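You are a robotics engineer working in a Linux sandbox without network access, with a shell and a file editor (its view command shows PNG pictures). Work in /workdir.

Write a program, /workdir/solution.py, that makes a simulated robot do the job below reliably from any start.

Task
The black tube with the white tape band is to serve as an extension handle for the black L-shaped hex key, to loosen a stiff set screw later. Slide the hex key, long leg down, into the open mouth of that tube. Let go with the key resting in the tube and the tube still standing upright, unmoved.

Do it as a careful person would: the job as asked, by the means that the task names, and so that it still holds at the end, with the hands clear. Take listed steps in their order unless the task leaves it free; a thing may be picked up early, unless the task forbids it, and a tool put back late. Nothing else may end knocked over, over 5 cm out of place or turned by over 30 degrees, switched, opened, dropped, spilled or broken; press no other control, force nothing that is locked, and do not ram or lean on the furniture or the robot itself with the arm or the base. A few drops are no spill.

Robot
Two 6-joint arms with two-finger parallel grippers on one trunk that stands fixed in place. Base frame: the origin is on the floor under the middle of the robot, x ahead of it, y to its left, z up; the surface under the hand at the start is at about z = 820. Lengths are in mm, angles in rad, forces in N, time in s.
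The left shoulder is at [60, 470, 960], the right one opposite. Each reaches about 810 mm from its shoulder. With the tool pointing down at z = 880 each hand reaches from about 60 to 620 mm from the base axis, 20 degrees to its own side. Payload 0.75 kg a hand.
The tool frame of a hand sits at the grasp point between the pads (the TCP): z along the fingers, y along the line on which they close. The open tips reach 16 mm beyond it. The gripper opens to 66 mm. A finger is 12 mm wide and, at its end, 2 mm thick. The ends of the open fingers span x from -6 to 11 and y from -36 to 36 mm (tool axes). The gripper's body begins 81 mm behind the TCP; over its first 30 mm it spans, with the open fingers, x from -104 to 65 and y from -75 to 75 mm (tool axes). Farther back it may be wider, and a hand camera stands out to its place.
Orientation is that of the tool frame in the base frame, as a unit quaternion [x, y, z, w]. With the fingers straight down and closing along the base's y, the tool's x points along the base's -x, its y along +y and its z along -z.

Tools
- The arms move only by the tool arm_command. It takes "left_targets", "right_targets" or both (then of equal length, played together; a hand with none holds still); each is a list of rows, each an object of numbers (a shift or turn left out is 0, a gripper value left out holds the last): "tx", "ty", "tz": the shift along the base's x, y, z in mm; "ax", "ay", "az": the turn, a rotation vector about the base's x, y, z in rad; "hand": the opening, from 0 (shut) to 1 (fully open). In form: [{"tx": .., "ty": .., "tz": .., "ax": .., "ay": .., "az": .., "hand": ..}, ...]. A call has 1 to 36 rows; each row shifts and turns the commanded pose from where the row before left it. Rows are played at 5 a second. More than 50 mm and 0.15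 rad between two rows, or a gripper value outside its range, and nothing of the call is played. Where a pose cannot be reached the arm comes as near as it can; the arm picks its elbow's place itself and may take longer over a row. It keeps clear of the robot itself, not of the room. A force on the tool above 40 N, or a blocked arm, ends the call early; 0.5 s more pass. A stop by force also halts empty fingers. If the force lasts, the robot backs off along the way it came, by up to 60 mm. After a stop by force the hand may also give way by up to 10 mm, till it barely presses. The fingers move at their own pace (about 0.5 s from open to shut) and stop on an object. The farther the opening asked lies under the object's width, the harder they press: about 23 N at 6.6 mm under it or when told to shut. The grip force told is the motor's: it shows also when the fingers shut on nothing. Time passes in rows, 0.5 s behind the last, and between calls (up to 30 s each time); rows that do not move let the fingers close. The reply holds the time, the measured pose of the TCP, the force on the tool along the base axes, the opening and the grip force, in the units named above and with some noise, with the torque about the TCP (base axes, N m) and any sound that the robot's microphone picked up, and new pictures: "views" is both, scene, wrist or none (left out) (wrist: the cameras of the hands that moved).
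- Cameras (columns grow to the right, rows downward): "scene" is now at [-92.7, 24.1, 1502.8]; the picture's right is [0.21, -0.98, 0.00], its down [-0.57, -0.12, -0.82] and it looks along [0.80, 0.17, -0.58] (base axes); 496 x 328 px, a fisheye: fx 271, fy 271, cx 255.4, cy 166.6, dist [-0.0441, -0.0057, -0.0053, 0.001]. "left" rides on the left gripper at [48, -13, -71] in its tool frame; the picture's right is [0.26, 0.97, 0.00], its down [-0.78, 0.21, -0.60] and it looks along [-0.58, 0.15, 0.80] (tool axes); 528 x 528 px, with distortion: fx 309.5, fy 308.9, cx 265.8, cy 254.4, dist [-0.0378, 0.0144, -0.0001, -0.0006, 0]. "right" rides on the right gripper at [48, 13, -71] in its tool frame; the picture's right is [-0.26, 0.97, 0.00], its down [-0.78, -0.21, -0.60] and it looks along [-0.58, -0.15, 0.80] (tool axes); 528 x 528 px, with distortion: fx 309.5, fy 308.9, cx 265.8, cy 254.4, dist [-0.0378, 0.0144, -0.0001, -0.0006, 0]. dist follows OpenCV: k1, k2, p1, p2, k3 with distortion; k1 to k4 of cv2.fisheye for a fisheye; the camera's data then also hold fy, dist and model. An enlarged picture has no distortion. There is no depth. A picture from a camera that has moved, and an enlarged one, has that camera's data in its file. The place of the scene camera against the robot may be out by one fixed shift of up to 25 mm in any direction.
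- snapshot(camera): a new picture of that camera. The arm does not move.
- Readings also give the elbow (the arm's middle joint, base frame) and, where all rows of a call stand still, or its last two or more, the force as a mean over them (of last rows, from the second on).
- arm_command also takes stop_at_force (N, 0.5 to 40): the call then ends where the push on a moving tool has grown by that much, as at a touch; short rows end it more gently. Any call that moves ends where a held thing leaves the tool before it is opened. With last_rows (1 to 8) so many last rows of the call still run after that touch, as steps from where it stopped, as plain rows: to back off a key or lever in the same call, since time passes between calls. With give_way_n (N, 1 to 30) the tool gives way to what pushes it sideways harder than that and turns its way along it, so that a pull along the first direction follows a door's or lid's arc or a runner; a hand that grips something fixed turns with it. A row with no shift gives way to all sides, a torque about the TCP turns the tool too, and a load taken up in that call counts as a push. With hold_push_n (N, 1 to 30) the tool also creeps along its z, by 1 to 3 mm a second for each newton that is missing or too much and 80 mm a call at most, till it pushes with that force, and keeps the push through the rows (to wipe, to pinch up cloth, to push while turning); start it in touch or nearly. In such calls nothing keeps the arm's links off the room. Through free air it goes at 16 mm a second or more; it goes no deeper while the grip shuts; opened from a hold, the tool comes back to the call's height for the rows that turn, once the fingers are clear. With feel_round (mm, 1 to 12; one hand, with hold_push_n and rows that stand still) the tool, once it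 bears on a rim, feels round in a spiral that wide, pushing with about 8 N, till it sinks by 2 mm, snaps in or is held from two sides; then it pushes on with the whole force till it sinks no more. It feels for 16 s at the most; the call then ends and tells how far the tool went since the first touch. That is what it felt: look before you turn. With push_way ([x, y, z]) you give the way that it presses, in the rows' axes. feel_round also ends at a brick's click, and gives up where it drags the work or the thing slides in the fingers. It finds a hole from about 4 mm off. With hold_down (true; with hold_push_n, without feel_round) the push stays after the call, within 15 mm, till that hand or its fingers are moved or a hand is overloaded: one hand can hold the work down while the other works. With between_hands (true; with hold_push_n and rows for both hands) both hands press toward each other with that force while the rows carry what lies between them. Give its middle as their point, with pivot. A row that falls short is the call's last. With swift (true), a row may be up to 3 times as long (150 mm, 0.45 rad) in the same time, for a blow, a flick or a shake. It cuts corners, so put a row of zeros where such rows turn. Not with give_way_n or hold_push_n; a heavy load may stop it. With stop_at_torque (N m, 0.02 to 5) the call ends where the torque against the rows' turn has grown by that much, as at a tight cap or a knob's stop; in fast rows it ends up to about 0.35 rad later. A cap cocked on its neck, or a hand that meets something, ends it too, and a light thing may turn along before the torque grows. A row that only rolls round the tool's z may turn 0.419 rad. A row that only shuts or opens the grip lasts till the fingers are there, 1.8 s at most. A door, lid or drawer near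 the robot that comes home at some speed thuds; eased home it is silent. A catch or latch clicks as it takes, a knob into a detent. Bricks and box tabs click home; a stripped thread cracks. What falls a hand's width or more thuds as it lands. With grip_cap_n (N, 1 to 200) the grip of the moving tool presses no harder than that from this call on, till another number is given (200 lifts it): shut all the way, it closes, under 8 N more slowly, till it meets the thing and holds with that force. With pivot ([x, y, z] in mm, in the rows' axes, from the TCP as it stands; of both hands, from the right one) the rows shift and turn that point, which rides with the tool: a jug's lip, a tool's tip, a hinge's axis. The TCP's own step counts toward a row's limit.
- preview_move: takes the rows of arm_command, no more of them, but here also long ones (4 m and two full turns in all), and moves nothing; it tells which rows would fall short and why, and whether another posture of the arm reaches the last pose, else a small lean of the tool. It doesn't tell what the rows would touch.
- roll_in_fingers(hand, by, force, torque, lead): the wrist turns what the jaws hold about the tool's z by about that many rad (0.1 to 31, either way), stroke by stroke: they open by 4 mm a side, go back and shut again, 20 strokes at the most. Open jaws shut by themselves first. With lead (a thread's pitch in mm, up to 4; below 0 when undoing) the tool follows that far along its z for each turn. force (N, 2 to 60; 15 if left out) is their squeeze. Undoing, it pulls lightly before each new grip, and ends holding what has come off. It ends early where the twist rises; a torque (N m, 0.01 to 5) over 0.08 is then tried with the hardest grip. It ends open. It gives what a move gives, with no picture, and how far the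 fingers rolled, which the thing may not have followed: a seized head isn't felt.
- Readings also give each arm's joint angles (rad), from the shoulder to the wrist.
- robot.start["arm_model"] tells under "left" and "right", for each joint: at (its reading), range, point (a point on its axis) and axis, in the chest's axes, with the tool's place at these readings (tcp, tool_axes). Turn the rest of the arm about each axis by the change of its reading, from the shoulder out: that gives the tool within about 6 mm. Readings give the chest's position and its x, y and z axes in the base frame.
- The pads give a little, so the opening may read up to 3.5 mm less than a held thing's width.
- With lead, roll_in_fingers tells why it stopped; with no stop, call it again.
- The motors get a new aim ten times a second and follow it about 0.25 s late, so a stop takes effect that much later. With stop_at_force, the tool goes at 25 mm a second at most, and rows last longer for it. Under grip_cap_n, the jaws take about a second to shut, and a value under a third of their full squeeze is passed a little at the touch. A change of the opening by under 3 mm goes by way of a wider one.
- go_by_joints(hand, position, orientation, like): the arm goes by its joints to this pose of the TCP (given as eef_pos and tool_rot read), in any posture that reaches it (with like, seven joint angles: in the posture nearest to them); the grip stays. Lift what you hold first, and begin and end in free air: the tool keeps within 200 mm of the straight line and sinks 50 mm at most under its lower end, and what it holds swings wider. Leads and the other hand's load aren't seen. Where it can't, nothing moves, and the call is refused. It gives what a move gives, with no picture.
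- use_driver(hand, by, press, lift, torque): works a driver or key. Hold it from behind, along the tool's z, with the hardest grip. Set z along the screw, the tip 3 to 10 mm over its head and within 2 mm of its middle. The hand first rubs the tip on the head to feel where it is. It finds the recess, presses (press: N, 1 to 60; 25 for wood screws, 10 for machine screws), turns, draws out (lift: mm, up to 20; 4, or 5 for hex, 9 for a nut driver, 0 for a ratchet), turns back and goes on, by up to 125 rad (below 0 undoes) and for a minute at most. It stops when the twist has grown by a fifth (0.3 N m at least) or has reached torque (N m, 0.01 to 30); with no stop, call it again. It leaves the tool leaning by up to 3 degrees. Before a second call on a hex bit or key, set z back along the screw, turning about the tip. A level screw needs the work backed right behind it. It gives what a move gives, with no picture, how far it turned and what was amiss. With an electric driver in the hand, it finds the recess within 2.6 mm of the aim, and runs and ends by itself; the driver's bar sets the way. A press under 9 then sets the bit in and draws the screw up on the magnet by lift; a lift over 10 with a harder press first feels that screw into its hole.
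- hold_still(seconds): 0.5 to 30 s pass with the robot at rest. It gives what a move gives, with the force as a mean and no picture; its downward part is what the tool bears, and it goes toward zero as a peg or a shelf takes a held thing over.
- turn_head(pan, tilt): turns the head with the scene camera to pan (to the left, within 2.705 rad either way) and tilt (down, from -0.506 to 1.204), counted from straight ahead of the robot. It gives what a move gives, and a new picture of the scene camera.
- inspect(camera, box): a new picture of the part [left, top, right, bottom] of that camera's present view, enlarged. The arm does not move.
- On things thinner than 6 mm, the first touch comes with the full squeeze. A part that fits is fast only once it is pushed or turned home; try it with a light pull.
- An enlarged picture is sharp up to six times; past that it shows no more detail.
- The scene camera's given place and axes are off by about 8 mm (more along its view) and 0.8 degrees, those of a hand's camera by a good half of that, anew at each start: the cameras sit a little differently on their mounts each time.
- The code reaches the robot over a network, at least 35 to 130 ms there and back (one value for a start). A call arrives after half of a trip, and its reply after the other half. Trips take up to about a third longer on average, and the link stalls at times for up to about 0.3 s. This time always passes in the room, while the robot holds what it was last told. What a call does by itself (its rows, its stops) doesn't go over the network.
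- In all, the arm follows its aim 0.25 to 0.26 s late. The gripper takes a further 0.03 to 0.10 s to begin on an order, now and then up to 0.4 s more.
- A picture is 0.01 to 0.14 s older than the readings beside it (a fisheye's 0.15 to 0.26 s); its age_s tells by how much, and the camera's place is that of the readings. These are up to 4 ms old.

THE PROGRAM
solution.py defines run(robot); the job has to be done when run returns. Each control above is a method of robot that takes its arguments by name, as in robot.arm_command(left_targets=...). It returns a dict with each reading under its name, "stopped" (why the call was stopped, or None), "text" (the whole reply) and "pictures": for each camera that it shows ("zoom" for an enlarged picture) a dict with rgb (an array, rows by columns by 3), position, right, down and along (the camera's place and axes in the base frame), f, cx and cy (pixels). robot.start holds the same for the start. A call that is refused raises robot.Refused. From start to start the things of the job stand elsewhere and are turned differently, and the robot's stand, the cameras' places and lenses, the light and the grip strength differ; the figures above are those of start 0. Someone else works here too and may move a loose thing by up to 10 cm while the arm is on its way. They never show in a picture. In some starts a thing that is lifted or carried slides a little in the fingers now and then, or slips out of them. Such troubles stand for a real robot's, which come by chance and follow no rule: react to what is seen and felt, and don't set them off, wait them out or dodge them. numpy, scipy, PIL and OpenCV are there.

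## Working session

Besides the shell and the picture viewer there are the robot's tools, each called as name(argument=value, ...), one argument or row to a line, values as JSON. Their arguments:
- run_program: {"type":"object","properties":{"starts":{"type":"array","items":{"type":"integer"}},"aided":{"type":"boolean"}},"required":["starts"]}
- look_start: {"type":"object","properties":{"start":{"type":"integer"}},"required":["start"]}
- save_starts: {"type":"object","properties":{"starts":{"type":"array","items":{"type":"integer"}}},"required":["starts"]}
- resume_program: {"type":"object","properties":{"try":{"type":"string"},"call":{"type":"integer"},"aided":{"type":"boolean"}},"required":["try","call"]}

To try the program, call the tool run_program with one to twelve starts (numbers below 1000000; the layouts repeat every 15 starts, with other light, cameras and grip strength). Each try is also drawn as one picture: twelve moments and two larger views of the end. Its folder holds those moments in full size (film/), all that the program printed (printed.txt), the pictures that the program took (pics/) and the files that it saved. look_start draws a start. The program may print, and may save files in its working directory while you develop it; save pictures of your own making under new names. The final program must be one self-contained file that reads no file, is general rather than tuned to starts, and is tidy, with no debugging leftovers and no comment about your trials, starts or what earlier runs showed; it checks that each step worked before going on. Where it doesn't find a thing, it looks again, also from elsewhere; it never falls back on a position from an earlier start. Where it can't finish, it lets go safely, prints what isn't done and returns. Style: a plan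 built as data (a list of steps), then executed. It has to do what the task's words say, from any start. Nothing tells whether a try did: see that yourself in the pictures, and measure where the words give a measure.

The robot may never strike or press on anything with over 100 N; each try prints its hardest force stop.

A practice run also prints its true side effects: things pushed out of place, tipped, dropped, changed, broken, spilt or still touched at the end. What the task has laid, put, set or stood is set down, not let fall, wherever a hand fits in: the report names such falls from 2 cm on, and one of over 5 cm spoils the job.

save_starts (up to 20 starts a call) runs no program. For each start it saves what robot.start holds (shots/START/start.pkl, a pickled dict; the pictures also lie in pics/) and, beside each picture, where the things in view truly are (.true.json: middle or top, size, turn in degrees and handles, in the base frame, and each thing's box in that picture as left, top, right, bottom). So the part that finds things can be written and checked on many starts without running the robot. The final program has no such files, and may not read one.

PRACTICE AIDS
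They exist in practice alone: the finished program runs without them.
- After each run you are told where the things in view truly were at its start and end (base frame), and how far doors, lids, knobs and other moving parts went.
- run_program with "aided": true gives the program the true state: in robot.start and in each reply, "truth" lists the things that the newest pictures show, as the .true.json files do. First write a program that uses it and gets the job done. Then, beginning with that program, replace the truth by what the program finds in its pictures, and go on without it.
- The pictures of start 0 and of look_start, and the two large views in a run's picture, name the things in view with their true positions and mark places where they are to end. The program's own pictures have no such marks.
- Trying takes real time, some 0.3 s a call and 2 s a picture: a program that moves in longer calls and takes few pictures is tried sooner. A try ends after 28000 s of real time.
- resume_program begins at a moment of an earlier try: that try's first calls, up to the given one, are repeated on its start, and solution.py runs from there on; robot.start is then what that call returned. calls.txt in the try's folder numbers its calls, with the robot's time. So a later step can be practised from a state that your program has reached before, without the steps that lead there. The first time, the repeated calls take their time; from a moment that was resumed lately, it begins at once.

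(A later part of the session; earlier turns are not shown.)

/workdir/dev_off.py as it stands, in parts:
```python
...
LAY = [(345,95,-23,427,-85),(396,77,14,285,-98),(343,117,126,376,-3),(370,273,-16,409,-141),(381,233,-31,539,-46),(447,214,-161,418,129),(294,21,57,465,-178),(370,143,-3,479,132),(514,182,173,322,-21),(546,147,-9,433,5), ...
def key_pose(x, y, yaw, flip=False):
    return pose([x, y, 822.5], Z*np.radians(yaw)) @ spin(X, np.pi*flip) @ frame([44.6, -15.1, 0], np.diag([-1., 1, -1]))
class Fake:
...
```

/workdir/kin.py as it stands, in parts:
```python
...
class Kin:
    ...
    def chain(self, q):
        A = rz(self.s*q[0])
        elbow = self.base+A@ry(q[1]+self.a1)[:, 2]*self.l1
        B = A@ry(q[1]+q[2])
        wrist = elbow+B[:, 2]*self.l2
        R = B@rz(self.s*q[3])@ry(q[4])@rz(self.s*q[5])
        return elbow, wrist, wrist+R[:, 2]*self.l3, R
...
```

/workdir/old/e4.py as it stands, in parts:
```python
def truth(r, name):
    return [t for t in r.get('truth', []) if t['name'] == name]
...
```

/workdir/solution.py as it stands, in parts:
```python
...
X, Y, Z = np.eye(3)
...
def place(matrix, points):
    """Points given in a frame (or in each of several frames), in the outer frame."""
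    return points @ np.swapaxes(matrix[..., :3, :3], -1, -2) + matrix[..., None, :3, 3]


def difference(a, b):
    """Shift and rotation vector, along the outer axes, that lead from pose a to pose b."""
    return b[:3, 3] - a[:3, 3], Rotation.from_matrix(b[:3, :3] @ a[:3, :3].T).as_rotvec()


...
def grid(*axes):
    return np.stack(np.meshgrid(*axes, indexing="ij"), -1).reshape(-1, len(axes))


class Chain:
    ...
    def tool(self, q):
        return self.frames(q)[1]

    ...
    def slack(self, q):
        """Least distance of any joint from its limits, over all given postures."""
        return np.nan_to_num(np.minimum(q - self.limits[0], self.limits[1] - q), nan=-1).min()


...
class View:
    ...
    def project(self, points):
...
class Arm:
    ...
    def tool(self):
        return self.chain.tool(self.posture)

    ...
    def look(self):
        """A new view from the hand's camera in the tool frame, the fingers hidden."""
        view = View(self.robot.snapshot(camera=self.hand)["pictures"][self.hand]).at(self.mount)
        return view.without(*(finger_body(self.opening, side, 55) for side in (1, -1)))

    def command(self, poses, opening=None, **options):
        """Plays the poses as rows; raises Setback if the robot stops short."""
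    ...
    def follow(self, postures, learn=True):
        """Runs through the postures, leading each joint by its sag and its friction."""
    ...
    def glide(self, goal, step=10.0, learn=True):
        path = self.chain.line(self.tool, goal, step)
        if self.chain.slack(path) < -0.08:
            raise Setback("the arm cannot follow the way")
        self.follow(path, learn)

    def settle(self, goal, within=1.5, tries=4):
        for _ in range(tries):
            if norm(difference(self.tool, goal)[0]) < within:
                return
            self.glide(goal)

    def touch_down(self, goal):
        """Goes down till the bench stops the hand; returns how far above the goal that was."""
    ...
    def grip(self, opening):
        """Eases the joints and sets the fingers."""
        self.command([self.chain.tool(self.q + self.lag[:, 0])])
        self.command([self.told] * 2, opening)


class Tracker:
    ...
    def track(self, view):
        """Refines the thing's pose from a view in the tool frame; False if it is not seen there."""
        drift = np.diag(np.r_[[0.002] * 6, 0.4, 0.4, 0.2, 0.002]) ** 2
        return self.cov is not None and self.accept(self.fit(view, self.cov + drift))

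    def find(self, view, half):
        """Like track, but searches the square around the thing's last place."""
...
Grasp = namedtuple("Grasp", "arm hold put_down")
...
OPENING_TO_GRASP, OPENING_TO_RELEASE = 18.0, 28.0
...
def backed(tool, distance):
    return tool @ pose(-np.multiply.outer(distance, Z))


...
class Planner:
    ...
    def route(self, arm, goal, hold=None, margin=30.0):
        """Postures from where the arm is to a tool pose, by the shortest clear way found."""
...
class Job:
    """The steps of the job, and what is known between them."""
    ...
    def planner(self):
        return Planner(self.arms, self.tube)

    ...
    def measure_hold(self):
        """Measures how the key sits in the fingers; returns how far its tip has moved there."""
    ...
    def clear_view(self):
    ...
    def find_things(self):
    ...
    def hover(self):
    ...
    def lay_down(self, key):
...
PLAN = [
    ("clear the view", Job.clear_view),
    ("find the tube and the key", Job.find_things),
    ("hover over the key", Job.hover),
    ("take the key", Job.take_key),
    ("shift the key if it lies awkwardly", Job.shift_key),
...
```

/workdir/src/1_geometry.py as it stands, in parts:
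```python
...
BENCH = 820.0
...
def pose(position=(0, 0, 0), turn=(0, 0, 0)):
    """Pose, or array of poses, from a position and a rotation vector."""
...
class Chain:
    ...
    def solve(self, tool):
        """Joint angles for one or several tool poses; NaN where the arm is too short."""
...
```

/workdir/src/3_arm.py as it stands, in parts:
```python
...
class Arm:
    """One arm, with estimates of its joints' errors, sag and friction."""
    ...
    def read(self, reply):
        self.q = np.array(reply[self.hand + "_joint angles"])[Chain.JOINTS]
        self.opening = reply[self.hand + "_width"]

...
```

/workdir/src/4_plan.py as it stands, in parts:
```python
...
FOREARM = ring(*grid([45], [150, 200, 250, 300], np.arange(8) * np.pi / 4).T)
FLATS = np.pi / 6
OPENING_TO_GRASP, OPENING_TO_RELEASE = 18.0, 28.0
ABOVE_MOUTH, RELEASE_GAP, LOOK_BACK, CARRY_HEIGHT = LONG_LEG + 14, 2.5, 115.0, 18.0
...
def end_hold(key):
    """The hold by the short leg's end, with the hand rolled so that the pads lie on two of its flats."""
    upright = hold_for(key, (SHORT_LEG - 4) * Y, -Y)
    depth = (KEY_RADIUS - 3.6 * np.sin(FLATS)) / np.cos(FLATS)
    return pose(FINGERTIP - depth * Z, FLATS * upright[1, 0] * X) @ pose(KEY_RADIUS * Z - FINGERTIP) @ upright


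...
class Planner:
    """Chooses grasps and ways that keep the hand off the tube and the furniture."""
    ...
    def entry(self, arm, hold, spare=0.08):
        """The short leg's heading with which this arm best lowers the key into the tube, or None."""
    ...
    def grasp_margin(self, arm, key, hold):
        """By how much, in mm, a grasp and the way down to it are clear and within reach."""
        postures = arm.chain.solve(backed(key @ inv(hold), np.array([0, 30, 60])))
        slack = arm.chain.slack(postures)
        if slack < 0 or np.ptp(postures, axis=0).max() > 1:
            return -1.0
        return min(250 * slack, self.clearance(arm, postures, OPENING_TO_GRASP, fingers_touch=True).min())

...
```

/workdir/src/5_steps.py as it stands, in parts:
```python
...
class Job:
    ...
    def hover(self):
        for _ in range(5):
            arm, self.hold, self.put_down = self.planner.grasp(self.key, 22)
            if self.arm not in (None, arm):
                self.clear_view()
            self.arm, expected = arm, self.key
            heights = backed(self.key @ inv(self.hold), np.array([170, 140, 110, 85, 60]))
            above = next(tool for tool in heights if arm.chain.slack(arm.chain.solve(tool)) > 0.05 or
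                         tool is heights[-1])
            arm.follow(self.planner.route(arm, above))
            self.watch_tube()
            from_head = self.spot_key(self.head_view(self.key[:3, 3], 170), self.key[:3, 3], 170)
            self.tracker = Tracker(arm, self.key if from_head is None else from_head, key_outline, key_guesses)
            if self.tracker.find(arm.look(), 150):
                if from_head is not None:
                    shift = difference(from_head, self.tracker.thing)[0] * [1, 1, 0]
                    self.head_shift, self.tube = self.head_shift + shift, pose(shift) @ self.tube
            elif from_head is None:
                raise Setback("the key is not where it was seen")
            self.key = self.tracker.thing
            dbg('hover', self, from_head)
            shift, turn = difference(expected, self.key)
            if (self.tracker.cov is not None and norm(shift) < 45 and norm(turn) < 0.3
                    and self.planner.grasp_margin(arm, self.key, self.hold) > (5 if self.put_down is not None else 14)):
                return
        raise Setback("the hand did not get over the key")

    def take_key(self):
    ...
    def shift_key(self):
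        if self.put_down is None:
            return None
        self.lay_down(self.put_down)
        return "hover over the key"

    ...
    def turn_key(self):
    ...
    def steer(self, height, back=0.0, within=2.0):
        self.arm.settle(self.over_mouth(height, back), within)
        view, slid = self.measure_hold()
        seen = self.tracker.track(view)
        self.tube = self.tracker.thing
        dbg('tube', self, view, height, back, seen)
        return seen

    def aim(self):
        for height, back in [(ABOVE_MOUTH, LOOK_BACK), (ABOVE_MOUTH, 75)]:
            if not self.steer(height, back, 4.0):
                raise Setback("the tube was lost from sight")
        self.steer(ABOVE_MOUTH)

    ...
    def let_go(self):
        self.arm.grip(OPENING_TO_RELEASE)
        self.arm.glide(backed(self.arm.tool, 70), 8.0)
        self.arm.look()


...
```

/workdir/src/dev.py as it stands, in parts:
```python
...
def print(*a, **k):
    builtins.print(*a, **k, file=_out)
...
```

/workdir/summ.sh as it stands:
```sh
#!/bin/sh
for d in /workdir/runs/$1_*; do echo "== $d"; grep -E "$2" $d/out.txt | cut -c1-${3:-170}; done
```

```bash
cd /workdir; cat > o4.py <<'E'
exec(open('dev_off.py').read())
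rb = Fake(0); arms = [Arm(rb, 'left'), Arm(rb, 'right')]
print(arms[0].chain.limits, arms[0].chain.links, rb.start['arm_model']['left']['range'])
for i, (x, y, yaw, tx, ty) in enumerate(LAY):
    P = Planner(arms, pose([tx, ty, BENCH])); key = key_pose(x, y, yaw)
    FLATS = np.pi/6; h30 = end_hold(key)
    print(i, 'entry', [None if (e := P.entry(a, h30, 0.12)) is None else round(e.cost, 2) for a in arms], end=' ')
    for deg in (0, 18, 30):
        FLATS = np.radians(deg); h = end_hold(key)
        print('|', deg, [round(P.grasp_margin(a, key, h)) for a in arms], 'q5', arms[0].chain.solve(key @ inv(h))[4].round(2), end=' ')
    print('roll %.0f' % np.degrees(np.arcsin(h[2, 0])))
E
python o4.py
```

```text
[[-3.05 -1.82  0.4  -3.05  0.22 -3.05]
 [ 3.05  1.22  3.11  3.05  1.9   3.05]] (np.float64(305.88942446577), np.float64(299.9742822309939), np.float64(199.71106629328284)) [[-3.05433, 3.05433], [-1.81514, 1.22173], [0.0, 0.0], [0.03491, 3.10669], [-3.05433, 3.05433], [-1.8326, 2.19911], [-3.05433, 3.05433]]
0 entry [np.float64(-0.62), np.float64(-0.64)] | 0 [76, -1] q5 1.14 | 18 [8, -1] q5 1.62 | 30 [-1, -1] q5 2.05 roll 30
1 entry [np.float64(-0.94), None] | 0 [76, -1] q5 1.2 | 18 [44, -1] q5 1.52 | 30 [-1, -1] q5 1.77 roll 30
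2 entry [np.float64(-0.82), None] | 0 [69, -1] q5 0.93 | 18 [53, -1] q5 0.48 | 30 [-1, -1] q5 0.15 roll 30
3 entry [np.float64(-0.08), np.float64(-0.31)] | 0 [76, -1] q5 0.93 | 18 [35, -1] q5 1.35 | 30 [0, -1] q5 1.62 roll 30
4 entry [np.float64(0.08), np.float64(-0.81)] | 0 [76, -1] q5 1.0 | 18 [16, -1] q5 1.45 | 30 [-1, -1] q5 1.75 roll 30
5 entry [np.float64(-0.59), np.float64(-0.02)] | 0 [0, -1] q5 1.02 | 18 [0, -1] q5 0.84 | 30 [1, -1] q5 0.81 roll 30
6 entry [None, np.float64(-1.02)] | 0 [76, -1] q5 1.06 | 18 [1, -1] q5 0.91 | 30 [19, -1] q5 0.9 roll 30
7 entry [np.float64(0.53), np.float64(0.26)] | 0 [0, -1] q5 1.06 | 18 [0, -1] q5 1.45 | 30 [-1, -1] q5 1.73 roll 30
8 entry [np.float64(-0.99), None] | 0 [54, -1] q5 1.15 | 18 [65, -1] q5 0.74 | 30 [49, -1] q5 0.52 roll 30
9 entry [np.float64(-0.57), np.float64(-0.53)] | 0 [-1, -1] q5 nan | 18 [-1, -1] q5 nan | 30 [-1, -1] q5 nan roll 30
10 entry [np.float64(0.18), np.float64(-0.81)] | 0 [63, -1] q5 0.94 | 18 [46, -1] q5 1.13 | 30 [8, -1] q5 1.29 roll 30
11 entry [np.float64(0.34), np.float64(-0.85)] | 0 [76, -1] q5 0.93 | 18 [22, -1] q5 0.74 | 30 [15, -1] q5 0.72 roll 30
12 entry [None, np.float64(-0.64)] | 0 [37, -1] q5 1.3 | 18 [-1, -1] q5 1.22 | 30 [0, -1] q5 1.22 roll 30
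13 entry [np.float64(-0.75), np.float64(0.2)] | 0 [12, -1] q5 1.28 | 18 [16, -1] q5 0.91 | 30 [33, -1] q5 0.74 roll 30
14 entry [np.float64(-0.86), None] | 0 [45, -1] q5 0.88 | 18 [18, -1] q5 1.29 | 30 [9, -1] q5 1.56 roll 30
```

```bash
cd /workdir; cat > src/t_flat.py <<'E'
def run(robot):
    global FLATS
    job = Job(robot); names = [n for n, _ in PLAN]
    job.clear_view(); job.find_things()
    Planner.grasp = lambda self, key, margin: Grasp(self.arms[0], end_hold(key), None)
    def note(tag):
        job.measure_hold(); arm = job.arm
        h = job.hold; k = SPY.truth['hex key']; key = arm.tool @ h
        print(tag, 't%.0f' % [r for n, _, r in SPY.log if 'time_s' in r][-1]['time_s'], 'w', arm.opening, job.last_hold[5:12], 'grip', place(h, 29*Y[None])[0].round(1), 'roll %.1f pivot %.1f' % (np.degrees(np.arcsin(h[2, 0])), np.degrees(np.arctan2(h[2, 1], -h[0, 1]))), 'tilt %.0f' % np.degrees(np.arccos(-key[2, 2])), k['tilt'])
    job.heading = 0
    for deg, cap in ((0, 1), (0, 3), (18, 200), (12, 200)):
        FLATS = np.radians(deg)
        print('---', deg, cap)
        try:
            job.hover(); arm = job.arm
            arm.follow(job.planner.route(arm, backed(job.key @ inv(job.hold), 60), margin=15))
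            arm.grip(OPENING_TO_GRASP)
            for height in (30, 10, 0):
                view = arm.look()
                assert job.tracker.track(view) or job.tracker.find(view, 100)
                job.key = job.tracker.thing
                if height: arm.settle(pose(height*Z) @ job.key @ inv(job.hold), 1.5 if height < 20 else 4.0)
            T = job.key @ inv(job.hold)
            def where(tag): print('   ', tag, difference(T, arm.tool)[0].round(1), arm.opening, SPY.log[-1][2][arm.hand+'_force'], SPY.log[-1][2][arm.hand+'_grasp_force'])
            arm.touch_down(T); where('down')
            if deg:
                for w in (10,):
                    arm.command([arm.told]*2, w); arm.glide(pose(-2.5*Z) @ T, 4., learn=False); where('w')
                arm.command([arm.told]*2, 0, grip_cap_n=200); where('full')
            else:
                arm.command([arm.chain.tool(arm.q + arm.lag[:, 0])])
                arm.command([arm.told]*6, 0, grip_cap_n=cap); where('light')
            nominal = job.hold
            arm.glide(pose(25*Z) @ arm.tool, 3.0); where('up'); note('half')
            arm.glide(pose(25*Z) @ arm.tool, 3.0); where('up'); note('lift')
            arm.command([arm.told]*4, 0, grip_cap_n=200); where('full')
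            note('tight')
            job.hold = nominal
            job.lay_down(job.key)
        except Setback as e:
            print('setback', e); arm.glide(backed(arm.tool, 50)); arm.command([arm.told]*2, 20, grip_cap_n=200)
E
cat src/[1-5]_*.py src/t_flat.py src/dev.py > solution.py
```

```text
(no output)
```

run_program(
  starts=[2,8],
  aided=true,
)

```text
start 2: the program ran to its end; ended at 25 s after 19 calls; force stops 0; side effects: none; picture: runs/013_start2/film.png
truly, at the start (base frame, mm): hex key middle [343.0, 117.0, 822.0], turned 126.0 degrees; short tube top [376.0, -3.0, 831.0], turned -70.0 degrees; white-taped tube middle [376.0, -3.0, 896.0], turned -70.0 degrees
truly, at the end (base frame, mm): hex key middle [397.0, 151.0, 822.0], turned 143.0 degrees; short tube top [376.0, -3.0, 831.0], turned -70.0 degrees; white-taped tube middle [376.0, -3.0, 896.0], turned -70.0 degrees; gauge plunger middle [600.0, -500.0, 1096.0], slid to -0.0 (shut 0.0, open 45.0); check scale middle [385.0, -730.0, 829.0], turned -90.0 degrees; red cap middle [611.0, -642.0, 987.0], turned -90.0 degrees; check scale tare button middle [299.0, -785.0, 839.0], slid to -0.0 (shut 0.0, open 2.0); capped black tube middle [611.0, -642.0, 908.0], turned -90.0 degrees; red cap middle [611.0, -704.0, 987.0], turned -20.0 degrees
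truly, parts that move: reset button slides from 0 (shut) to 4 (open) mm: -0 at the start, -0 to -0 on the way, -0 at the end; cycle button slides from 0 (shut) to 4 (open) mm: -0 at the start, -0 to -0 on the way, -0 at the end; gauge plunger slides from 0 (shut) to 45 (open) mm: -0 at the start, -0 to -0 on the way, -0 at the end; check scale tare button slides from 0 (shut) to 2 (open) mm: -0 at the start, -0 to -0 on the way, -0 at the end
Traceback (most recent call last):
  File "solution.py", line 1106, in run
    _run2(robot)
    ~~~~~^^^^^^^
  File "solution.py", line 1069, in run
    _run(SPY)
    ~~~~^^^^^
  File "solution.py", line 1024, in run
    assert job.tracker.track(view) or job.tracker.find(view, 100)
           ^^^^^^^^^^^^^^^^^^^^^^^^^^^^^^^^^^^^^^^^^^^^^^^^^^^^^^
AssertionError

start 8: the program ran to its end; ended at 23 s after 20 calls; force stops 0; side effects: none; picture: runs/013_start8/film.png
truly, at the start (base frame, mm): hex key middle [514.0, 182.0, 822.0], turned 173.0 degrees; short tube top [322.0, -21.0, 831.0], turned 92.0 degrees; white-taped tube middle [322.0, -21.0, 896.0], turned 92.0 degrees
truly, at the end (base frame, mm): hex key middle [496.0, 237.0, 822.0], turned 175.0 degrees; short tube top [322.0, -21.0, 831.0], turned 92.0 degrees; white-taped tube middle [322.0, -21.0, 896.0], turned 92.0 degrees; gauge plunger middle [550.0, -500.0, 1096.0], slid to -0.0 (shut 0.0, open 45.0); red cap middle [561.0, -642.0, 987.0], turned -90.0 degrees; check scale middle [335.0, -730.0, 829.0], turned -90.0 degrees; capped black tube middle [561.0, -642.0, 908.0], turned -90.0 degrees; red cap middle [561.0, -704.0, 987.0], turned -20.0 degrees; white cover middle [890.0, 122.0, 866.0], turned -90.0 degrees; capped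 black tube middle [561.0, -704.0, 908.0], turned -20.0 degrees
truly, parts that move: reset button slides from 0 (shut) to 4 (open) mm: -0 at the start, -0 to -0 on the way, -0 at the end; cycle button slides from 0 (shut) to 4 (open) mm: -0 at the start, -0 to -0 on the way, -0 at the end; fill button slides from 0 (shut) to 4 (open) mm: -0 at the start, -0 to -0 on the way, -0 at the end; emergency stop button slides from 0 (shut) to 8 (open) mm: 0 at the start, 0 to 0 on the way, 0 at the end; gauge plunger slides from 0 (shut) to 45 (open) mm: -0 at the start, -0 to -0 on the way, -0 at the end
Traceback (most recent call last):
  File "solution.py", line 1106, in run
    _run2(robot)
    ~~~~~^^^^^^^
  File "solution.py", line 1069, in run
    _run(SPY)
    ~~~~^^^^^
  File "solution.py", line 1024, in run
    assert job.tracker.track(view) or job.tracker.find(view, 100)
           ^^^^^^^^^^^^^^^^^^^^^^^^^^^^^^^^^^^^^^^^^^^^^^^^^^^^^^
AssertionError
```

```bash
cd /workdir; python - <<'E'
s = open('src/t_flat.py').read()
old = s[s.index("            job.hover(); arm = job.arm"):s.index("            T = job.key @ inv(job.hold)\n")]
new = '''            for _ in range(3):
                job.hover(); arm = job.arm
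                arm.follow(job.planner.route(arm, backed(job.key @ inv(job.hold), 60), margin=15))
                arm.grip(OPENING_TO_GRASP)
                if job.tracker.track(arm.look()): break
            for height in (30, 10, 0):
                view = arm.look()
                assert job.tracker.track(view) or job.tracker.find(view, 100)
                job.key = job.tracker.thing
                if height: arm.settle(pose(height*Z) @ job.key @ inv(job.hold), 1.5 if height < 20 else 4.0)
'''
open('src/t_flat.py','w').write(s.replace(old, new))
E
cat src/[1-5]_*.py src/t_flat.py src/dev.py > solution.py
```

```text
(no output)
```

run_program(
  starts=[1,8],
  aided=true,
)

```text
start 1: the program ran to its end; ended at 136 s after 121 calls; force stops 0; side effects: none; picture: runs/014_start1/film.png
truly, at the start (base frame, mm): hex key middle [396.0, 77.0, 822.0], turned 14.0 degrees; short tube top [285.0, -98.0, 831.0], turned -88.0 degrees; white-taped tube middle [285.0, -98.0, 896.0], turned -88.0 degrees
truly, at the end (base frame, mm): hex key middle [289.0, 187.0, 822.0], turned 31.0 degrees; short tube top [285.0, -98.0, 831.0], turned -88.0 degrees; white-taped tube middle [285.0, -98.0, 896.0], turned -88.0 degrees; gauge plunger middle [550.0, -550.0, 1096.0], slid to -0.0 (shut 0.0, open 45.0); red cap middle [561.0, -692.0, 987.0], turned -90.0 degrees; red cap middle [311.0, 579.0, 830.0], turned -90.0 degrees; check scale middle [335.0, -780.0, 829.0], turned -90.0 degrees; capped black tube middle [561.0, -692.0, 908.0], turned -90.0 degrees; red cap middle [358.0, 605.0, 830.0], turned -90.0 degrees
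truly, parts that move: reset button slides from 0 (shut) to 4 (open) mm: -0 at the start, -0 to -0 on the way, -0 at the end; cycle button slides from 0 (shut) to 4 (open) mm: -0 at the start, -0 to -0 on the way, -0 at the end; fill button slides from 0 (shut) to 4 (open) mm: -0 at the start, -0 to -0 on the way, -0 at the end; emergency stop button slides from 0 (shut) to 8 (open) mm: 0 at the start, 0 to 0 on the way, 0 at the end; head up button slides from 0 (shut) to 4 (open) mm: -0 at the start, -0 to -0 on the way, -0 at the end; gauge plunger slides from 0 (shut) to 45 (open) mm: -0 at the start, -0 to -0 on the way, -0 at the end
20, grip_cap_n=200)
                         ~~~~~~~~~^^^^^^^^^^^^^^^^^^^^^^
  File "solution.py", line 539, in glide
    self.follow(path, learn)
    ~~~~~~~~~~~^^^^^^^^^^^^^
  File "solution.py", line 517, in follow
    self.command(self.chain.tool(aims))
    ~~~~~~~~~~~~^^^^^^^^^^^^^^^^^^^^^^^
  File "solution.py", line 501, in command
    raise Setback(reply["stopped"])
<run_path>.Setback: stopped in row 1 (left hand): the held thing left the tool; the commanded pose is now the measured one

start 8: the program ran to its end; ended at 73 s after 66 calls; force stops 0; side effects: none; picture: runs/014_start8/film.png
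truly, at the start (base frame, mm): hex key middle [514.0, 182.0, 822.0], turned 173.0 degrees; short tube top [322.0, -21.0, 831.0], turned 92.0 degrees; white-taped tube middle [322.0, -21.0, 896.0], turned 92.0 degrees
truly, at the end (base frame, mm): hex key middle [492.0, 162.0, 822.0], turned -137.0 degrees; short tube top [322.0, -21.0, 831.0], turned 92.0 degrees; white-taped tube middle [322.0, -21.0, 896.0], turned 92.0 degrees; gauge plunger middle [550.0, -500.0, 1096.0], slid to -0.0 (shut 0.0, open 45.0); red cap middle [561.0, -642.0, 987.0], turned -90.0 degrees; check scale middle [335.0, -730.0, 829.0], turned -90.0 degrees; capped black tube middle [561.0, -642.0, 908.0], turned -90.0 degrees; red cap middle [561.0, -704.0, 987.0], turned -20.0 degrees; capped black tube middle [561.0, -704.0, 908.0], turned -20.0 degrees
truly, parts that move: reset button slides from 0 (shut) to 4 (open) mm: -0 at the start, -0 to -0 on the way, -0 at the end; cycle button slides from 0 (shut) to 4 (open) mm: -0 at the start, -0 to -0 on the way, -0 at the end; fill button slides from 0 (shut) to 4 (open) mm: -0 at the start, -0 to -0 on the way, -0 at the end; emergency stop button slides from 0 (shut) to 8 (open) mm: 0 at the start, 0 to 0 on the way, 0 at the end; gauge plunger slides from 0 (shut) to 45 (open) mm: -0 at the start, -0 to -0 on the way, -0 at the end; check scale tare button slides from 0 (shut) to 2 (open) mm: -0 at the start, -0 to -0 on the way, -0 at the end
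Traceback (most recent call last):
  File "solution.py", line 1108, in run
    _run2(robot)
    ~~~~~^^^^^^^
  File "solution.py", line 1071, in run
    _run(SPY)
    ~~~~^^^^^
  File "solution.py", line 1020, in run
    job.hover(); arm = job.arm
    ~~~~~~~~~^^
  File "solution.py", line 877, in hover
    above = next(tool for tool in heights if arm.chain.slack(arm.chain.solve(tool)) > 0.05 or
StopIteration
```

```bash
cd /workdir; ./summ.sh 014 "." 190
```

```text
== /workdir/runs/014_start1
9 found key [388.56  78.62 822.5 ] tube [283.05 -93.95] true [396.0, 77.0, 822.0] [285.0, -98.0, 896.0]
--- 0 1
13 hover left direct head hand [398.  72.] tube [ 293. -102.] true [396.0, 77.0]
    down [-0.  -0.2  0.5] 17.9 [2.9, -2.9, 11.2] 0.1
    light [ 0.4 -0.7  1.6] 5.5 [-5.2, 5.5, -0.1] 2.8
    up [ 2.2 -2.4 28.4] 5.5 [-0.8, 1.0, -8.1] 3.8
half t34 w 5.5 1.00/78 grip [ 2.9  0.1 14.4] roll 3.0 pivot -1.1 tilt 3 1
    up [ 2.4 -2.6 54.8] 5.5 [0.2, 0.0, -8.1] 3.5
lift t36 w 5.5 1.00/78 grip [ 2.8  0.1 14.6] roll 3.2 pivot -1.3 tilt 4 1
    full [ 2.9 -3.1 55.9] 4.5 [-0.9, -0.2, -7.5] 33.1
tight t38 w 4.5 1.00/78 grip [ 2.8  0.1 14.8] roll 3.1 pivot -1.2 tilt 4 1
--- 0 3
44 hover left direct head hand [394.  79.] tube [288. -95.] true [397.0, 77.0]
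    down [0.5 3.4 1. ] 18.9 [1.3, 2.5, 19.5] 2.8
    light [1.4 2.8 1.9] 5.3 [7.6, -9.2, 3.1] 5.1
    up [ 2.3  2.4 27.8] 5.3 [1.7, -1.7, -7.9] 5.3
half t67 w 5.3 1.00/77 grip [ 5.7  0.1 14.3] roll 2.4 pivot -1.2 tilt 3 0
  #62 arm_command stopped in row 10 (left hand): the held thing left the tool; the commanded pose is now the measured one
setback stopped in row 10 (left hand): the held thing left the tool; the commanded pose is now the measured one
--- 18 200
68 hover left direct head hand [312. 140.] tube [282. -89.] true [319.0, 136.0]
72 hover left direct head hand [310. 141.] tube [280. -89.] true [319.0, 136.0]
    down [-1.2  0.1  1.6] 17.3 [0.0, -0.1, 14.4] 0.1
    w [0.  0.3 0.6] 9.9 [-12.3, 13.6, 9.9] 0.0
    full [ 0.7 -0.7  0.2] 4.1 [-0.6, 3.9, 10.7] 33.0
    up [-1.6  0.9 18.4] 3.9 [-0.6, 0.6, -9.1] 32.3
half t100 w 3.9 1.00/87 grip [ 3.5  0.  15.8] roll 25.6 pivot 0.1 tilt 7 7
    up [-3.3  2.  39.1] 3.9 [-1.2, 0.7, -9.4] 32.9
lift t103 w 3.9 0.97/84 grip [ 3.4  0.1 16.3] roll 25.6 pivot 0.2 tilt 7 7
    full [-2.9  1.7 40.5] 3.9 [-0.2, -0.6, -9.1] 33.2
tight t104 w 3.9 0.97/84 grip [ 3.3  0.2 16.8] roll 25.5 pivot 0.4 tilt 7 7
--- 12 200
109 hover left direct head hand [311. 139.] tube [281. -89.] true [319.0, 135.0]
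    down [0.3 0.3 1.4] 17.0 [5.4, -4.0, 15.0] 0.0
    w [1.5 1.1 0.4] 10.0 [-5.4, 8.2, 7.9] 0.0
    full [0.8 0.4 0.5] 4.2 [-8.2, 9.9, 6.1] 33.3
    up [ 0.4  0.4 25.8] 4.2 [-0.4, 1.1, -9.1] 32.8
half t131 w 4.2 1.00/86 grip [ 3.3  0.  15.4] roll 11.9 pivot 0.5 tilt 1 0
    up [-0.   0.2 51.6] 5.1 [-0.7, 1.3, -8.7] 1.9
setback the key is not seen in the fingers
  #129 arm_command stopped in row 1 (left hand): the held thing left the tool; the commanded pose is now the measured one
Traceback (most recent call last):
  File "solution.py", line 1041, in run
    arm.glide(pose(25*Z) @ arm.tool, 3.0); where('up'); note('lift')
                                                        ~~~~^^^^^^^^
  File "solution.py", line 1011, in note
    job.measure_hold(); arm = job.arm
    ~~~~~~~~~~~~~~~~^^
  File "solution.py", line 838, in measure_hold
    raise Setback("the key is not seen in the fingers")
<run_path>.Setback: the key is not seen in the fingers
During handling of the above exception, another exception occurred:
Traceback (most recent call last):
  File "solution.py", line 1108, in run
    _run2(robot)
    ~~~~~^^^^^^^
  File "solution.py", line 1071, in run
    _run(SPY)
    ~~~~^^^^^
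  File "solution.py", line 1047, in run
    print('setback', e); arm.glide(backed(arm.tool, 50)); arm.command([arm.told]*2, 20, grip_cap_n=200)
                         ~~~~~~~~~^^^^^^^^^^^^^^^^^^^^^^
  File "solution.py", line 539, in glide
    self.follow(path, learn)
    ~~~~~~~~~~~^^^^^^^^^^^^^
  File "solution.py", line 517, in follow
    self.command(self.chain.tool(aims))
    ~~~~~~~~~~~~^^^^^^^^^^^^^^^^^^^^^^^
  File "solution.py", line 501, in command
    raise Setback(reply["stopped"])
<run_path>.Setback: stopped in row 1 (left hand): the held thing left the tool; the commanded pose is now the measured one
== /workdir/runs/014_start8
9 found key [534.06 187.88 822.5 ] tube [338.38 -22.45] true [514.0, 182.0, 822.0] [322.0, -21.0, 896.0]
--- 0 1
13 hover left direct head hand [512. 186.] tube [317. -22.] true [514.0, 182.0]
    down [ 0.6 -0.2 -0.1] 18.2 [-6.8, 5.7, 7.1] 0.0
    light [ 0.6 -0.6 -0.1] 5.1 [-5.5, 4.1, -0.4] 2.6
    up [ 0.5 -0.5 21.5] 5.2 [0.9, -1.1, -7.8] 2.5
half t32 w 5.2 0.94/81 grip [ 2.8 -0.  14.9] roll 12.7 pivot -5.0 tilt 13 14
  #29 arm_command stopped in row 10 (left hand): the held thing left the tool; the commanded pose is now the measured one
setback stopped in row 10 (left hand): the held thing left the tool; the commanded pose is now the measured one
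--- 0 3
35 hover left direct head hand [521. 130.] tube [318. -39.] true [521.0, 145.0]
39 hover left direct head hand [523. 131.] tube [320. -38.] true [521.0, 145.0]
    down [-1.7  1.3  0.2] 17.1 [10.6, -9.7, 16.1] 0.1
    light [-0.9  1.6  0.2] 5.4 [6.4, -5.9, 0.5] 3.1
    up [ 0.2  1.3 28.5] 5.4 [-2.4, 1.7, -7.7] 3.5
half t64 w 5.4 0.99/69 grip [ 0.9  0.1 14.2] roll 1.4 pivot -0.7 tilt 1 1
    up [ 1.3  0.4 54. ] 5.6 [-1.2, 0.4, -7.9] 0.0
lift t66 w 5.6 0.59/47 grip [-3.6 -0.  15.4] roll 43.7 pivot 10.7 tilt 45 103
  #63 arm_command stopped in row 2 (left hand): the held thing left the tool; the commanded pose is now the measured one
setback stopped in row 2 (left hand): the held thing left the tool; the commanded pose is now the measured one
--- 18 200
69 hover left direct head hand [494. 149.] tube [318. -38.] true [492.0, 162.0]
Traceback (most recent call last):
  File "solution.py", line 1108, in run
    _run2(robot)
    ~~~~~^^^^^^^
  File "solution.py", line 1071, in run
    _run(SPY)
    ~~~~^^^^^
  File "solution.py", line 1020, in run
    job.hover(); arm = job.arm
    ~~~~~~~~~^^
  File "solution.py", line 877, in hover
    above = next(tool for tool in heights if arm.chain.slack(arm.chain.solve(tool)) > 0.05 or
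StopIteration
```

```bash
cd /workdir; ls runs/011_start1/pics | head -60; cat viewlog.py mont.py; ./summ.sh 011 "." 200 | head -80
```

```text
000_left.json
000_left.png
000_right.json
000_right.png
000_scene.json
000_scene.png
008_scene.json
008_scene.png
009_zoom.json
009_zoom.png
010_zoom.json
010_zoom.png
013_zoom.json
013_zoom.png
014_zoom.json
014_zoom.png
015_left.json
015_left.png
020_left.json
020_left.png
022_left.json
022_left.png
024_left.json
024_left.png
031_left.json
031_left.png
034_left.json
034_left.png
036_left.json
036_left.png
039_left.json
039_left.png
045_left.json
045_left.png
051_left.json
051_left.png
058_left.json
058_left.png
064_left.json
064_left.png
070_left.json
070_left.png
077_left.json
077_left.png
083_left.json
083_left.png
089_left.json
089_left.png
095_left.json
095_left.png
exec(open('dev_off.py').read())
from mont import mont
run, picks = sys.argv[1], sys.argv[2:]
log = pickle.load(open(f'runs/{run}/log.pkl', 'rb'))
ims = []; pic = None
for i, (name, kw, r) in enumerate(log):
    if name == 'snapshot': pic = r['pictures'][kw['camera']]; n = i
    if name == 'tube':
        v = View(pic).at(kw['view']).without(*(finger_body(kw['opening'], s, 55) for s in (1, -1)))
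        a = draw(v.within(kw['hold']), key_outline, pic['rgb'])
        b = draw(v.without(*(place(kw['hold'], l) for l in KEY_LEGS)).within(kw['tube']), tube_outline, (255*(a[..., ::-1]/255)**(1/.7)).astype('uint8'))
        cv2.putText(b, '%d w%.1f' % (n, kw['opening']), (5, 520), 0, .7, (0, 255, 255), 2)
        ims.append(b[:400])
if picks: ims = [ims[int(p)] for p in picks]
while len(ims) % 3: ims.append(ims[0]*0)
cv2.imwrite('tmp/m.png', np.vstack([np.hstack(ims[i:i+3]) for i in range(0, len(ims), 3)]))
print([(i, r['left_width'], r['left_grasp_force']) for i, (n, k, r) in enumerate(log) if n == 'arm_command'][8:])
import sys,cv2,numpy as np,os
def mont(files,out,cols=4,size=500,gamma=1.0):
    ims=[]
    for f in files:
        im=cv2.imread(f) if isinstance(f,str) else f
        s=size/max(im.shape[:2])
        im=cv2.resize(im,None,fx=s,fy=s,interpolation=cv2.INTER_AREA if s<1 else cv2.INTER_CUBIC)
        im=(255*(im/255.)**gamma).astype('uint8')
        c=np.zeros((size,size,3),'uint8'); c[:im.shape[0],:im.shape[1]]=im[:size,:size]
        if isinstance(f,str): cv2.putText(c,os.path.basename(f),(5,20),0,.6,(0,0,255),2)
        ims.append(c)
    while len(ims)%cols: ims.append(ims[0]*0)
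    cv2.imwrite(out,np.vstack([np.hstack(ims[i:i+cols]) for i in range(0,len(ims),cols)]))
if __name__=='__main__':
    mont(sys.argv[4:],'tmp/m.png',int(sys.argv[1]),int(sys.argv[2]),float(sys.argv[3]))
== /workdir/runs/011_start1
== /workdir/runs/011_start10
== /workdir/runs/011_start6
== /workdir/runs/011_start8grep: /workdir/runs/011_start1/out.txt: No such file or directory
grep: /workdir/runs/011_start10/out.txt: No such file or directory
grep: /workdir/runs/011_start6/out.txt: No such file or directory
grep: /workdir/runs/011_start8/out.txt: No such file or directory
```

```bash
cd /workdir; ls runs/011_start1/pics | grep png | tail -12; ls runs/011_start1; ls runs/012_start*/pics/*zoom.png | tr '\n' ' '; ls runs/012_start2 runs/012_start2/film
```

```text
034_left.png
036_left.png
039_left.png
045_left.png
051_left.png
058_left.png
064_left.png
070_left.png
077_left.png
083_left.png
089_left.png
095_left.png
calls.txt
film
film.png
log.pkl
pics
printed.txt
solution.py
runs/012_start11/pics/009_zoom.png runs/012_start11/pics/010_zoom.png runs/012_start11/pics/013_zoom.png runs/012_start11/pics/014_zoom.png runs/012_start2/pics/009_zoom.png runs/012_start2/pics/010_zoom.png runs/012_start2/pics/013_zoom.png runs/012_start2/pics/014_zoom.png runs/012_start3/pics/009_zoom.png runs/012_start3/pics/010_zoom.png runs/012_start3/pics/013_zoom.png runs/012_start3/pics/014_zoom.png runs/012_start4/pics/009_zoom.png runs/012_start4/pics/010_zoom.png runs/012_start4/pics/013_zoom.png runs/012_start4/pics/014_zoom.png runs/012_start2:
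calls.txt
film
film.png
log.pkl
out.txt
pics
printed.txt
solution.py

runs/012_start2/film:
00_0s.png
01_5s.png
02_18s.png
03_23s.png
04_40s.png
05_47s.png
06_59s.png
07_64s.png
08_76s.png
09_83s.png
10_94s.png
11_96s.png
```

```bash
cd /workdir; sed -i 's/^FLATS = np.pi \/ 6/FLATS = 0.0/' src/4_plan.py; python - <<'E'
s = open('src/5_steps.py').read()
old = s[s.index("            above = next(tool"):s.index("            arm.follow(self.planner.route(arm, above))")]
s = s.replace(old, "            above = next((tool for tool in heights if arm.chain.slack(arm.chain.solve(tool)) > 0.05), heights[-1])\n")
open('src/5_steps.py','w').write(s)
E
cat > src/t_head.py <<'E'
def run(robot):
    job = Job(robot)
    job.clear_view(); job.find_things()
    for _ in range(6):
        try:
            job.hover(); job.take_key()
        except Setback as e:
            print('setback', e); job.arm.glide(backed(job.arm.tool, 20)); continue
        if job.shift_key() is None: break
    def head(tag):
        corners = job.tube[:3, 3] + grid([-70, 70], [-70, 70], [100, 290])
        px = job.head.project(corners - job.head_shift)
        box = np.r_[px.min(0), px.max(0)].round().astype(int)
        robot.inspect(camera='scene', box=box.tolist())
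        SPY.log.append(('head', dict(tag=tag, tube=job.tube, key=job.arm.tool @ job.hold, tool=job.arm.tool, shift=job.head_shift, truth=dict(SPY.truth)), {}))
    job.turn_key(); head('back')
    job.aim(); head('above')
    for height in (82, 54, 25):
        job.steer(height); head(height)
    job.steer(RELEASE_GAP); head('seated')
    job.let_go(); head('free')
E
cat src/[1-5]_*.py src/t_head.py src/dev.py > solution.py
```

```text
(no output)
```

run_program(
  starts=[2,4,11,13,12],
  aided=true,
)

```text
start 2: the program ran to its end; ended at 41 s after 30 calls; force stops 0; side effects: hex key is still touched; picture: runs/015_start2/film.png
truly, at the start (base frame, mm): hex key middle [343.0, 117.0, 822.0], turned 126.0 degrees; short tube top [376.0, -3.0, 831.0], turned -70.0 degrees; white-taped tube middle [376.0, -3.0, 896.0], turned -70.0 degrees
truly, at the end (base frame, mm): hex key middle [381.0, 102.0, 1032.0], turned -103.0 degrees; short tube top [376.0, -3.0, 831.0], turned -70.0 degrees; white-taped tube middle [376.0, -3.0, 896.0], turned -70.0 degrees; gauge plunger middle [600.0, -500.0, 1096.0], slid to -0.0 (shut 0.0, open 45.0); check scale middle [385.0, -730.0, 829.0], turned -90.0 degrees; red cap middle [611.0, -642.0, 987.0], turned -90.0 degrees; check scale tare button middle [299.0, -785.0, 839.0], slid to -0.0 (shut 0.0, open 2.0); capped black tube middle [611.0, -642.0, 908.0], turned -90.0 degrees; red cap middle [611.0, -704.0, 987.0], turned -20.0 degrees
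truly, parts that move: reset button slides from 0 (shut) to 4 (open) mm: -0 at the start, -0 to -0 on the way, -0 at the end; cycle button slides from 0 (shut) to 4 (open) mm: -0 at the start, -0 to -0 on the way, -0 at the end; gauge plunger slides from 0 (shut) to 45 (open) mm: -0 at the start, -0 to -0 on the way, -0 at the end; check scale tare button slides from 0 (shut) to 2 (open) mm: -0 at the start, -0 to -0 on the way, -0 at the end
Traceback (most recent call last):
  File "solution.py", line 1085, in run
    _run2(robot)
    ~~~~~^^^^^^^
  File "solution.py", line 1048, in run
    _run(SPY)
    ~~~~^^^^^
  File "solution.py", line 1019, in run
    job.turn_key(); head('back')
    ~~~~~~~~~~~~^^
  File "solution.py", line 942, in turn_key
    raise Setback("the key cannot be lowered into the tube in this hold")
<run_path>.Setback: the key cannot be lowered into the tube in this hold

start 4: the program ran to its end; ended at 63 s after 52 calls; force stops 0; side effects: hex key is still touched; picture: runs/015_start4/film.png
truly, at the start (base frame, mm): hex key middle [381.0, 233.0, 822.0], turned -31.0 degrees; short tube top [539.0, -46.0, 831.0], turned -84.0 degrees; white-taped tube middle [539.0, -46.0, 896.0], turned -84.0 degrees; red cap middle [361.0, 629.0, 830.0], turned -90.0 degrees
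truly, at the end (base frame, mm): hex key middle [545.0, -29.0, 930.0], turned -8.0 degrees; short tube top [539.0, -46.0, 831.0], turned -84.0 degrees; white-taped tube middle [539.0, -46.0, 896.0], turned -84.0 degrees; gauge plunger middle [600.0, -500.0, 1096.0], slid to -0.0 (shut 0.0, open 45.0); check scale middle [385.0, -730.0, 829.0], turned -90.0 degrees; red cap middle [611.0, -642.0, 987.0], turned -90.0 degrees; check scale tare button middle [299.0, -785.0, 839.0], slid to -0.0 (shut 0.0, open 2.0); white cover middle [940.0, 122.0, 866.0], turned -90.0 degrees; capped black tube middle [611.0, -642.0, 908.0], turned -90.0 degrees; red cap middle [611.0, -704.0, 987.0], turned -20.0 degrees
truly, parts that move: gauge plunger slides from 0 (shut) to 45 (open) mm: -0 at the start, -0 to -0 on the way, -0 at the end; reset button slides from 0 (shut) to 4 (open) mm: -0 at the start, -0 to -0 on the way, -0 at the end; check scale tare button slides from 0 (shut) to 2 (open) mm: -0 at the start, -0 to -0 on the way, -0 at the end
 1085, in run
    _run2(robot)
    ~~~~~^^^^^^^
  File "solution.py", line 1048, in run
    _run(SPY)
    ~~~~^^^^^
  File "solution.py", line 1023, in run
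    job.steer(RELEASE_GAP); head('seated')
    ~~~~~~~~~^^^^^^^^^^^^^
  File "solution.py", line 962, in steer
    view, slid = self.measure_hold()
                 ~~~~~~~~~~~~~~~~~^^
  File "solution.py", line 838, in measure_hold
    raise Setback("the key is not seen in the fingers")
<run_path>.Setback: the key is not seen in the fingers

start 11: the program ran to its end; ended at 61 s after 45 calls; force stops 0; side effects: hex key is still touched; picture: runs/015_start11/film.png
truly, at the start (base frame, mm): hex key middle [318.0, 104.0, 822.0], turned 74.0 degrees; short tube top [506.0, -20.0, 831.0], turned 172.0 degrees; white-taped tube middle [506.0, -20.0, 896.0], turned 172.0 degrees
truly, at the end (base frame, mm): hex key middle [395.0, 26.0, 1036.0], turned -46.0 degrees; short tube top [506.0, -20.0, 831.0], turned 172.0 degrees; white-taped tube middle [506.0, -20.0, 896.0], turned 172.0 degrees; gauge plunger middle [550.0, -450.0, 1096.0], slid to -0.0 (shut 0.0, open 45.0); red cap middle [561.0, -592.0, 987.0], turned -90.0 degrees; check scale middle [335.0, -680.0, 829.0], turned -90.0 degrees; check scale tare button middle [249.0, -735.0, 839.0], slid to -0.0 (shut 0.0, open 2.0); red cap middle [561.0, -654.0, 987.0], turned -20.0 degrees; capped black tube middle [561.0, -592.0, 908.0], turned -90.0 degrees; capped black tube middle [561.0, -654.0, 908.0], turned -20.0 degrees; red cap middle [561.0, -716.0, 987.0], turned 50.0 degrees; green tube rack middle [530.0, -685.0, 850.0], turned -90.0 degrees; capped black tube middle [561.0, -716.0, 908.0], turned 50.0 degrees
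truly, parts that move: reset button slides from 0 (shut) to 4 (open) mm: -0 at the start, -0 to -0 on the way, -0 at the end; cycle button slides from 0 (shut) to 4 (open) mm: -0 at the start, -0 to -0 on the way, -0 at the end; gauge plunger slides from 0 (shut) to 45 (open) mm: -0 at the start, -0 to -0 on the way, -0 at the end; check scale tare button slides from 0 (shut) to 2 (open) mm: -0 at the start, -0 to -0 on the way, -0 at the end
Traceback (most recent call last):
  File "solution.py", line 1085, in run
    _run2(robot)
    ~~~~~^^^^^^^
  File "solution.py", line 1048, in run
    _run(SPY)
    ~~~~^^^^^
  File "solution.py", line 1019, in run
    job.turn_key(); head('back')
    ~~~~~~~~~~~~^^
  File "solution.py", line 951, in turn_key
    raise Setback("the tube is not seen from the hand")
<run_path>.Setback: the tube is not seen from the hand

start 13: the program ran to its end; ended at 83 s after 62 calls; force stops 0; side effects: hex key is still touched; picture: runs/015_start13/film.png
truly, at the start (base frame, mm): hex key middle [478.0, 53.0, 822.0], turned 95.0 degrees; short tube top [397.0, 33.0, 831.0], turned -169.0 degrees; white-taped tube middle [397.0, 33.0, 896.0], turned -169.0 degrees
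truly, at the end (base frame, mm): hex key middle [403.0, 109.0, 1035.0], turned -88.0 degrees; short tube top [397.0, 33.0, 831.0], turned -169.0 degrees; white-taped tube middle [397.0, 33.0, 896.0], turned -169.0 degrees; gauge plunger middle [600.0, -500.0, 1096.0], slid to -0.0 (shut 0.0, open 45.0); check scale middle [385.0, -730.0, 829.0], turned -90.0 degrees; red cap middle [611.0, -642.0, 987.0], turned -90.0 degrees; check scale tare button middle [299.0, -785.0, 839.0], slid to -0.0 (shut 0.0, open 2.0); capped black tube middle [611.0, -642.0, 908.0], turned -90.0 degrees; red cap middle [611.0, -704.0, 987.0], turned -20.0 degrees
truly, parts that move: reset button slides from 0 (shut) to 4 (open) mm: -0 at the start, -0 to -0 on the way, -0 at the end; cycle button slides from 0 (shut) to 4 (open) mm: -0 at the start, -0 to -0 on the way, -0 at the end; gauge plunger slides from 0 (shut) to 45 (open) mm: -0 at the start, -0 to -0 on the way, -0 at the end; emergency stop button slides from 0 (shut) to 8 (open) mm: 0 at the start, 0 to 0 on the way, 0 at the end; check scale tare button slides from 0 (shut) to 2 (open) mm: -0 at the start, -0 to -0 on the way, -0 at the end
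Traceback (most recent call last):
  File "solution.py", line 1085, in run
    _run2(robot)
    ~~~~~^^^^^^^
  File "solution.py", line 1048, in run
    _run(SPY)
    ~~~~^^^^^
  File "solution.py", line 1020, in run
    job.aim(); head('above')
    ~~~~~~~^^
  File "solution.py", line 971, in aim
    raise Setback("the tube was lost from sight")
<run_path>.Setback: the tube was lost from sight

start 12: the program ran to its end; ended at 58 s after 53 calls; force stops 0; side effects: hex key is still touched; picture: runs/015_start12/film.png
truly, at the start (base frame, mm): hex key middle [468.0, 58.0, 822.0], turned 62.0 degrees; short tube top [420.0, -191.0, 831.0], turned 67.0 degrees; white-taped tube middle [420.0, -191.0, 896.0], turned 67.0 degrees; gauge plunger middle [550.0, -550.0, 1096.0], slid to -0.0 (shut 0.0, open 45.0); red cap middle [561.0, -692.0, 987.0], turned -90.0 degrees; outfeed guard middle [702.0, -603.0, 1151.0], slid to 0.0 (shut 0.0, open 380.0)
truly, at the end (base frame, mm): hex key middle [426.0, -177.0, 932.0], turned -34.0 degrees; short tube top [420.0, -191.0, 831.0], turned 67.0 degrees; white-taped tube middle [420.0, -191.0, 896.0], turned 67.0 degrees; gauge plunger middle [550.0, -550.0, 1096.0], slid to -0.0 (shut 0.0, open 45.0); red cap middle [561.0, -692.0, 987.0], turned -90.0 degrees; check scale middle [335.0, -780.0, 829.0], turned -90.0 degrees; capped black tube middle [561.0, -692.0, 908.0], turned -90.0 degrees
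truly, parts that move: gauge plunger slides from 0 (shut) to 45 (open) mm: -0 at the start, -0 to -0 on the way, -0 at the end; outfeed guard slides from 0 (shut) to 380 (open) mm: 0 at the start, 0 to 0 on the way, 0 at the end; emergency stop button slides from 0 (shut) to 8 (open) mm: 0 at the start, 0 to 0 on the way, 0 at the end; reset button slides from 0 (shut) to 4 (open) mm: -0 at the start, -0 to -0 on the way, -0 at the end
 1085, in run
    _run2(robot)
    ~~~~~^^^^^^^
  File "solution.py", line 1048, in run
    _run(SPY)
    ~~~~^^^^^
  File "solution.py", line 1023, in run
    job.steer(RELEASE_GAP); head('seated')
    ~~~~~~~~~^^^^^^^^^^^^^
  File "solution.py", line 962, in steer
    view, slid = self.measure_hold()
                 ~~~~~~~~~~~~~~~~~^^
  File "solution.py", line 838, in measure_hold
    raise Setback("the key is not seen in the fingers")
<run_path>.Setback: the key is not seen in the fingers
```

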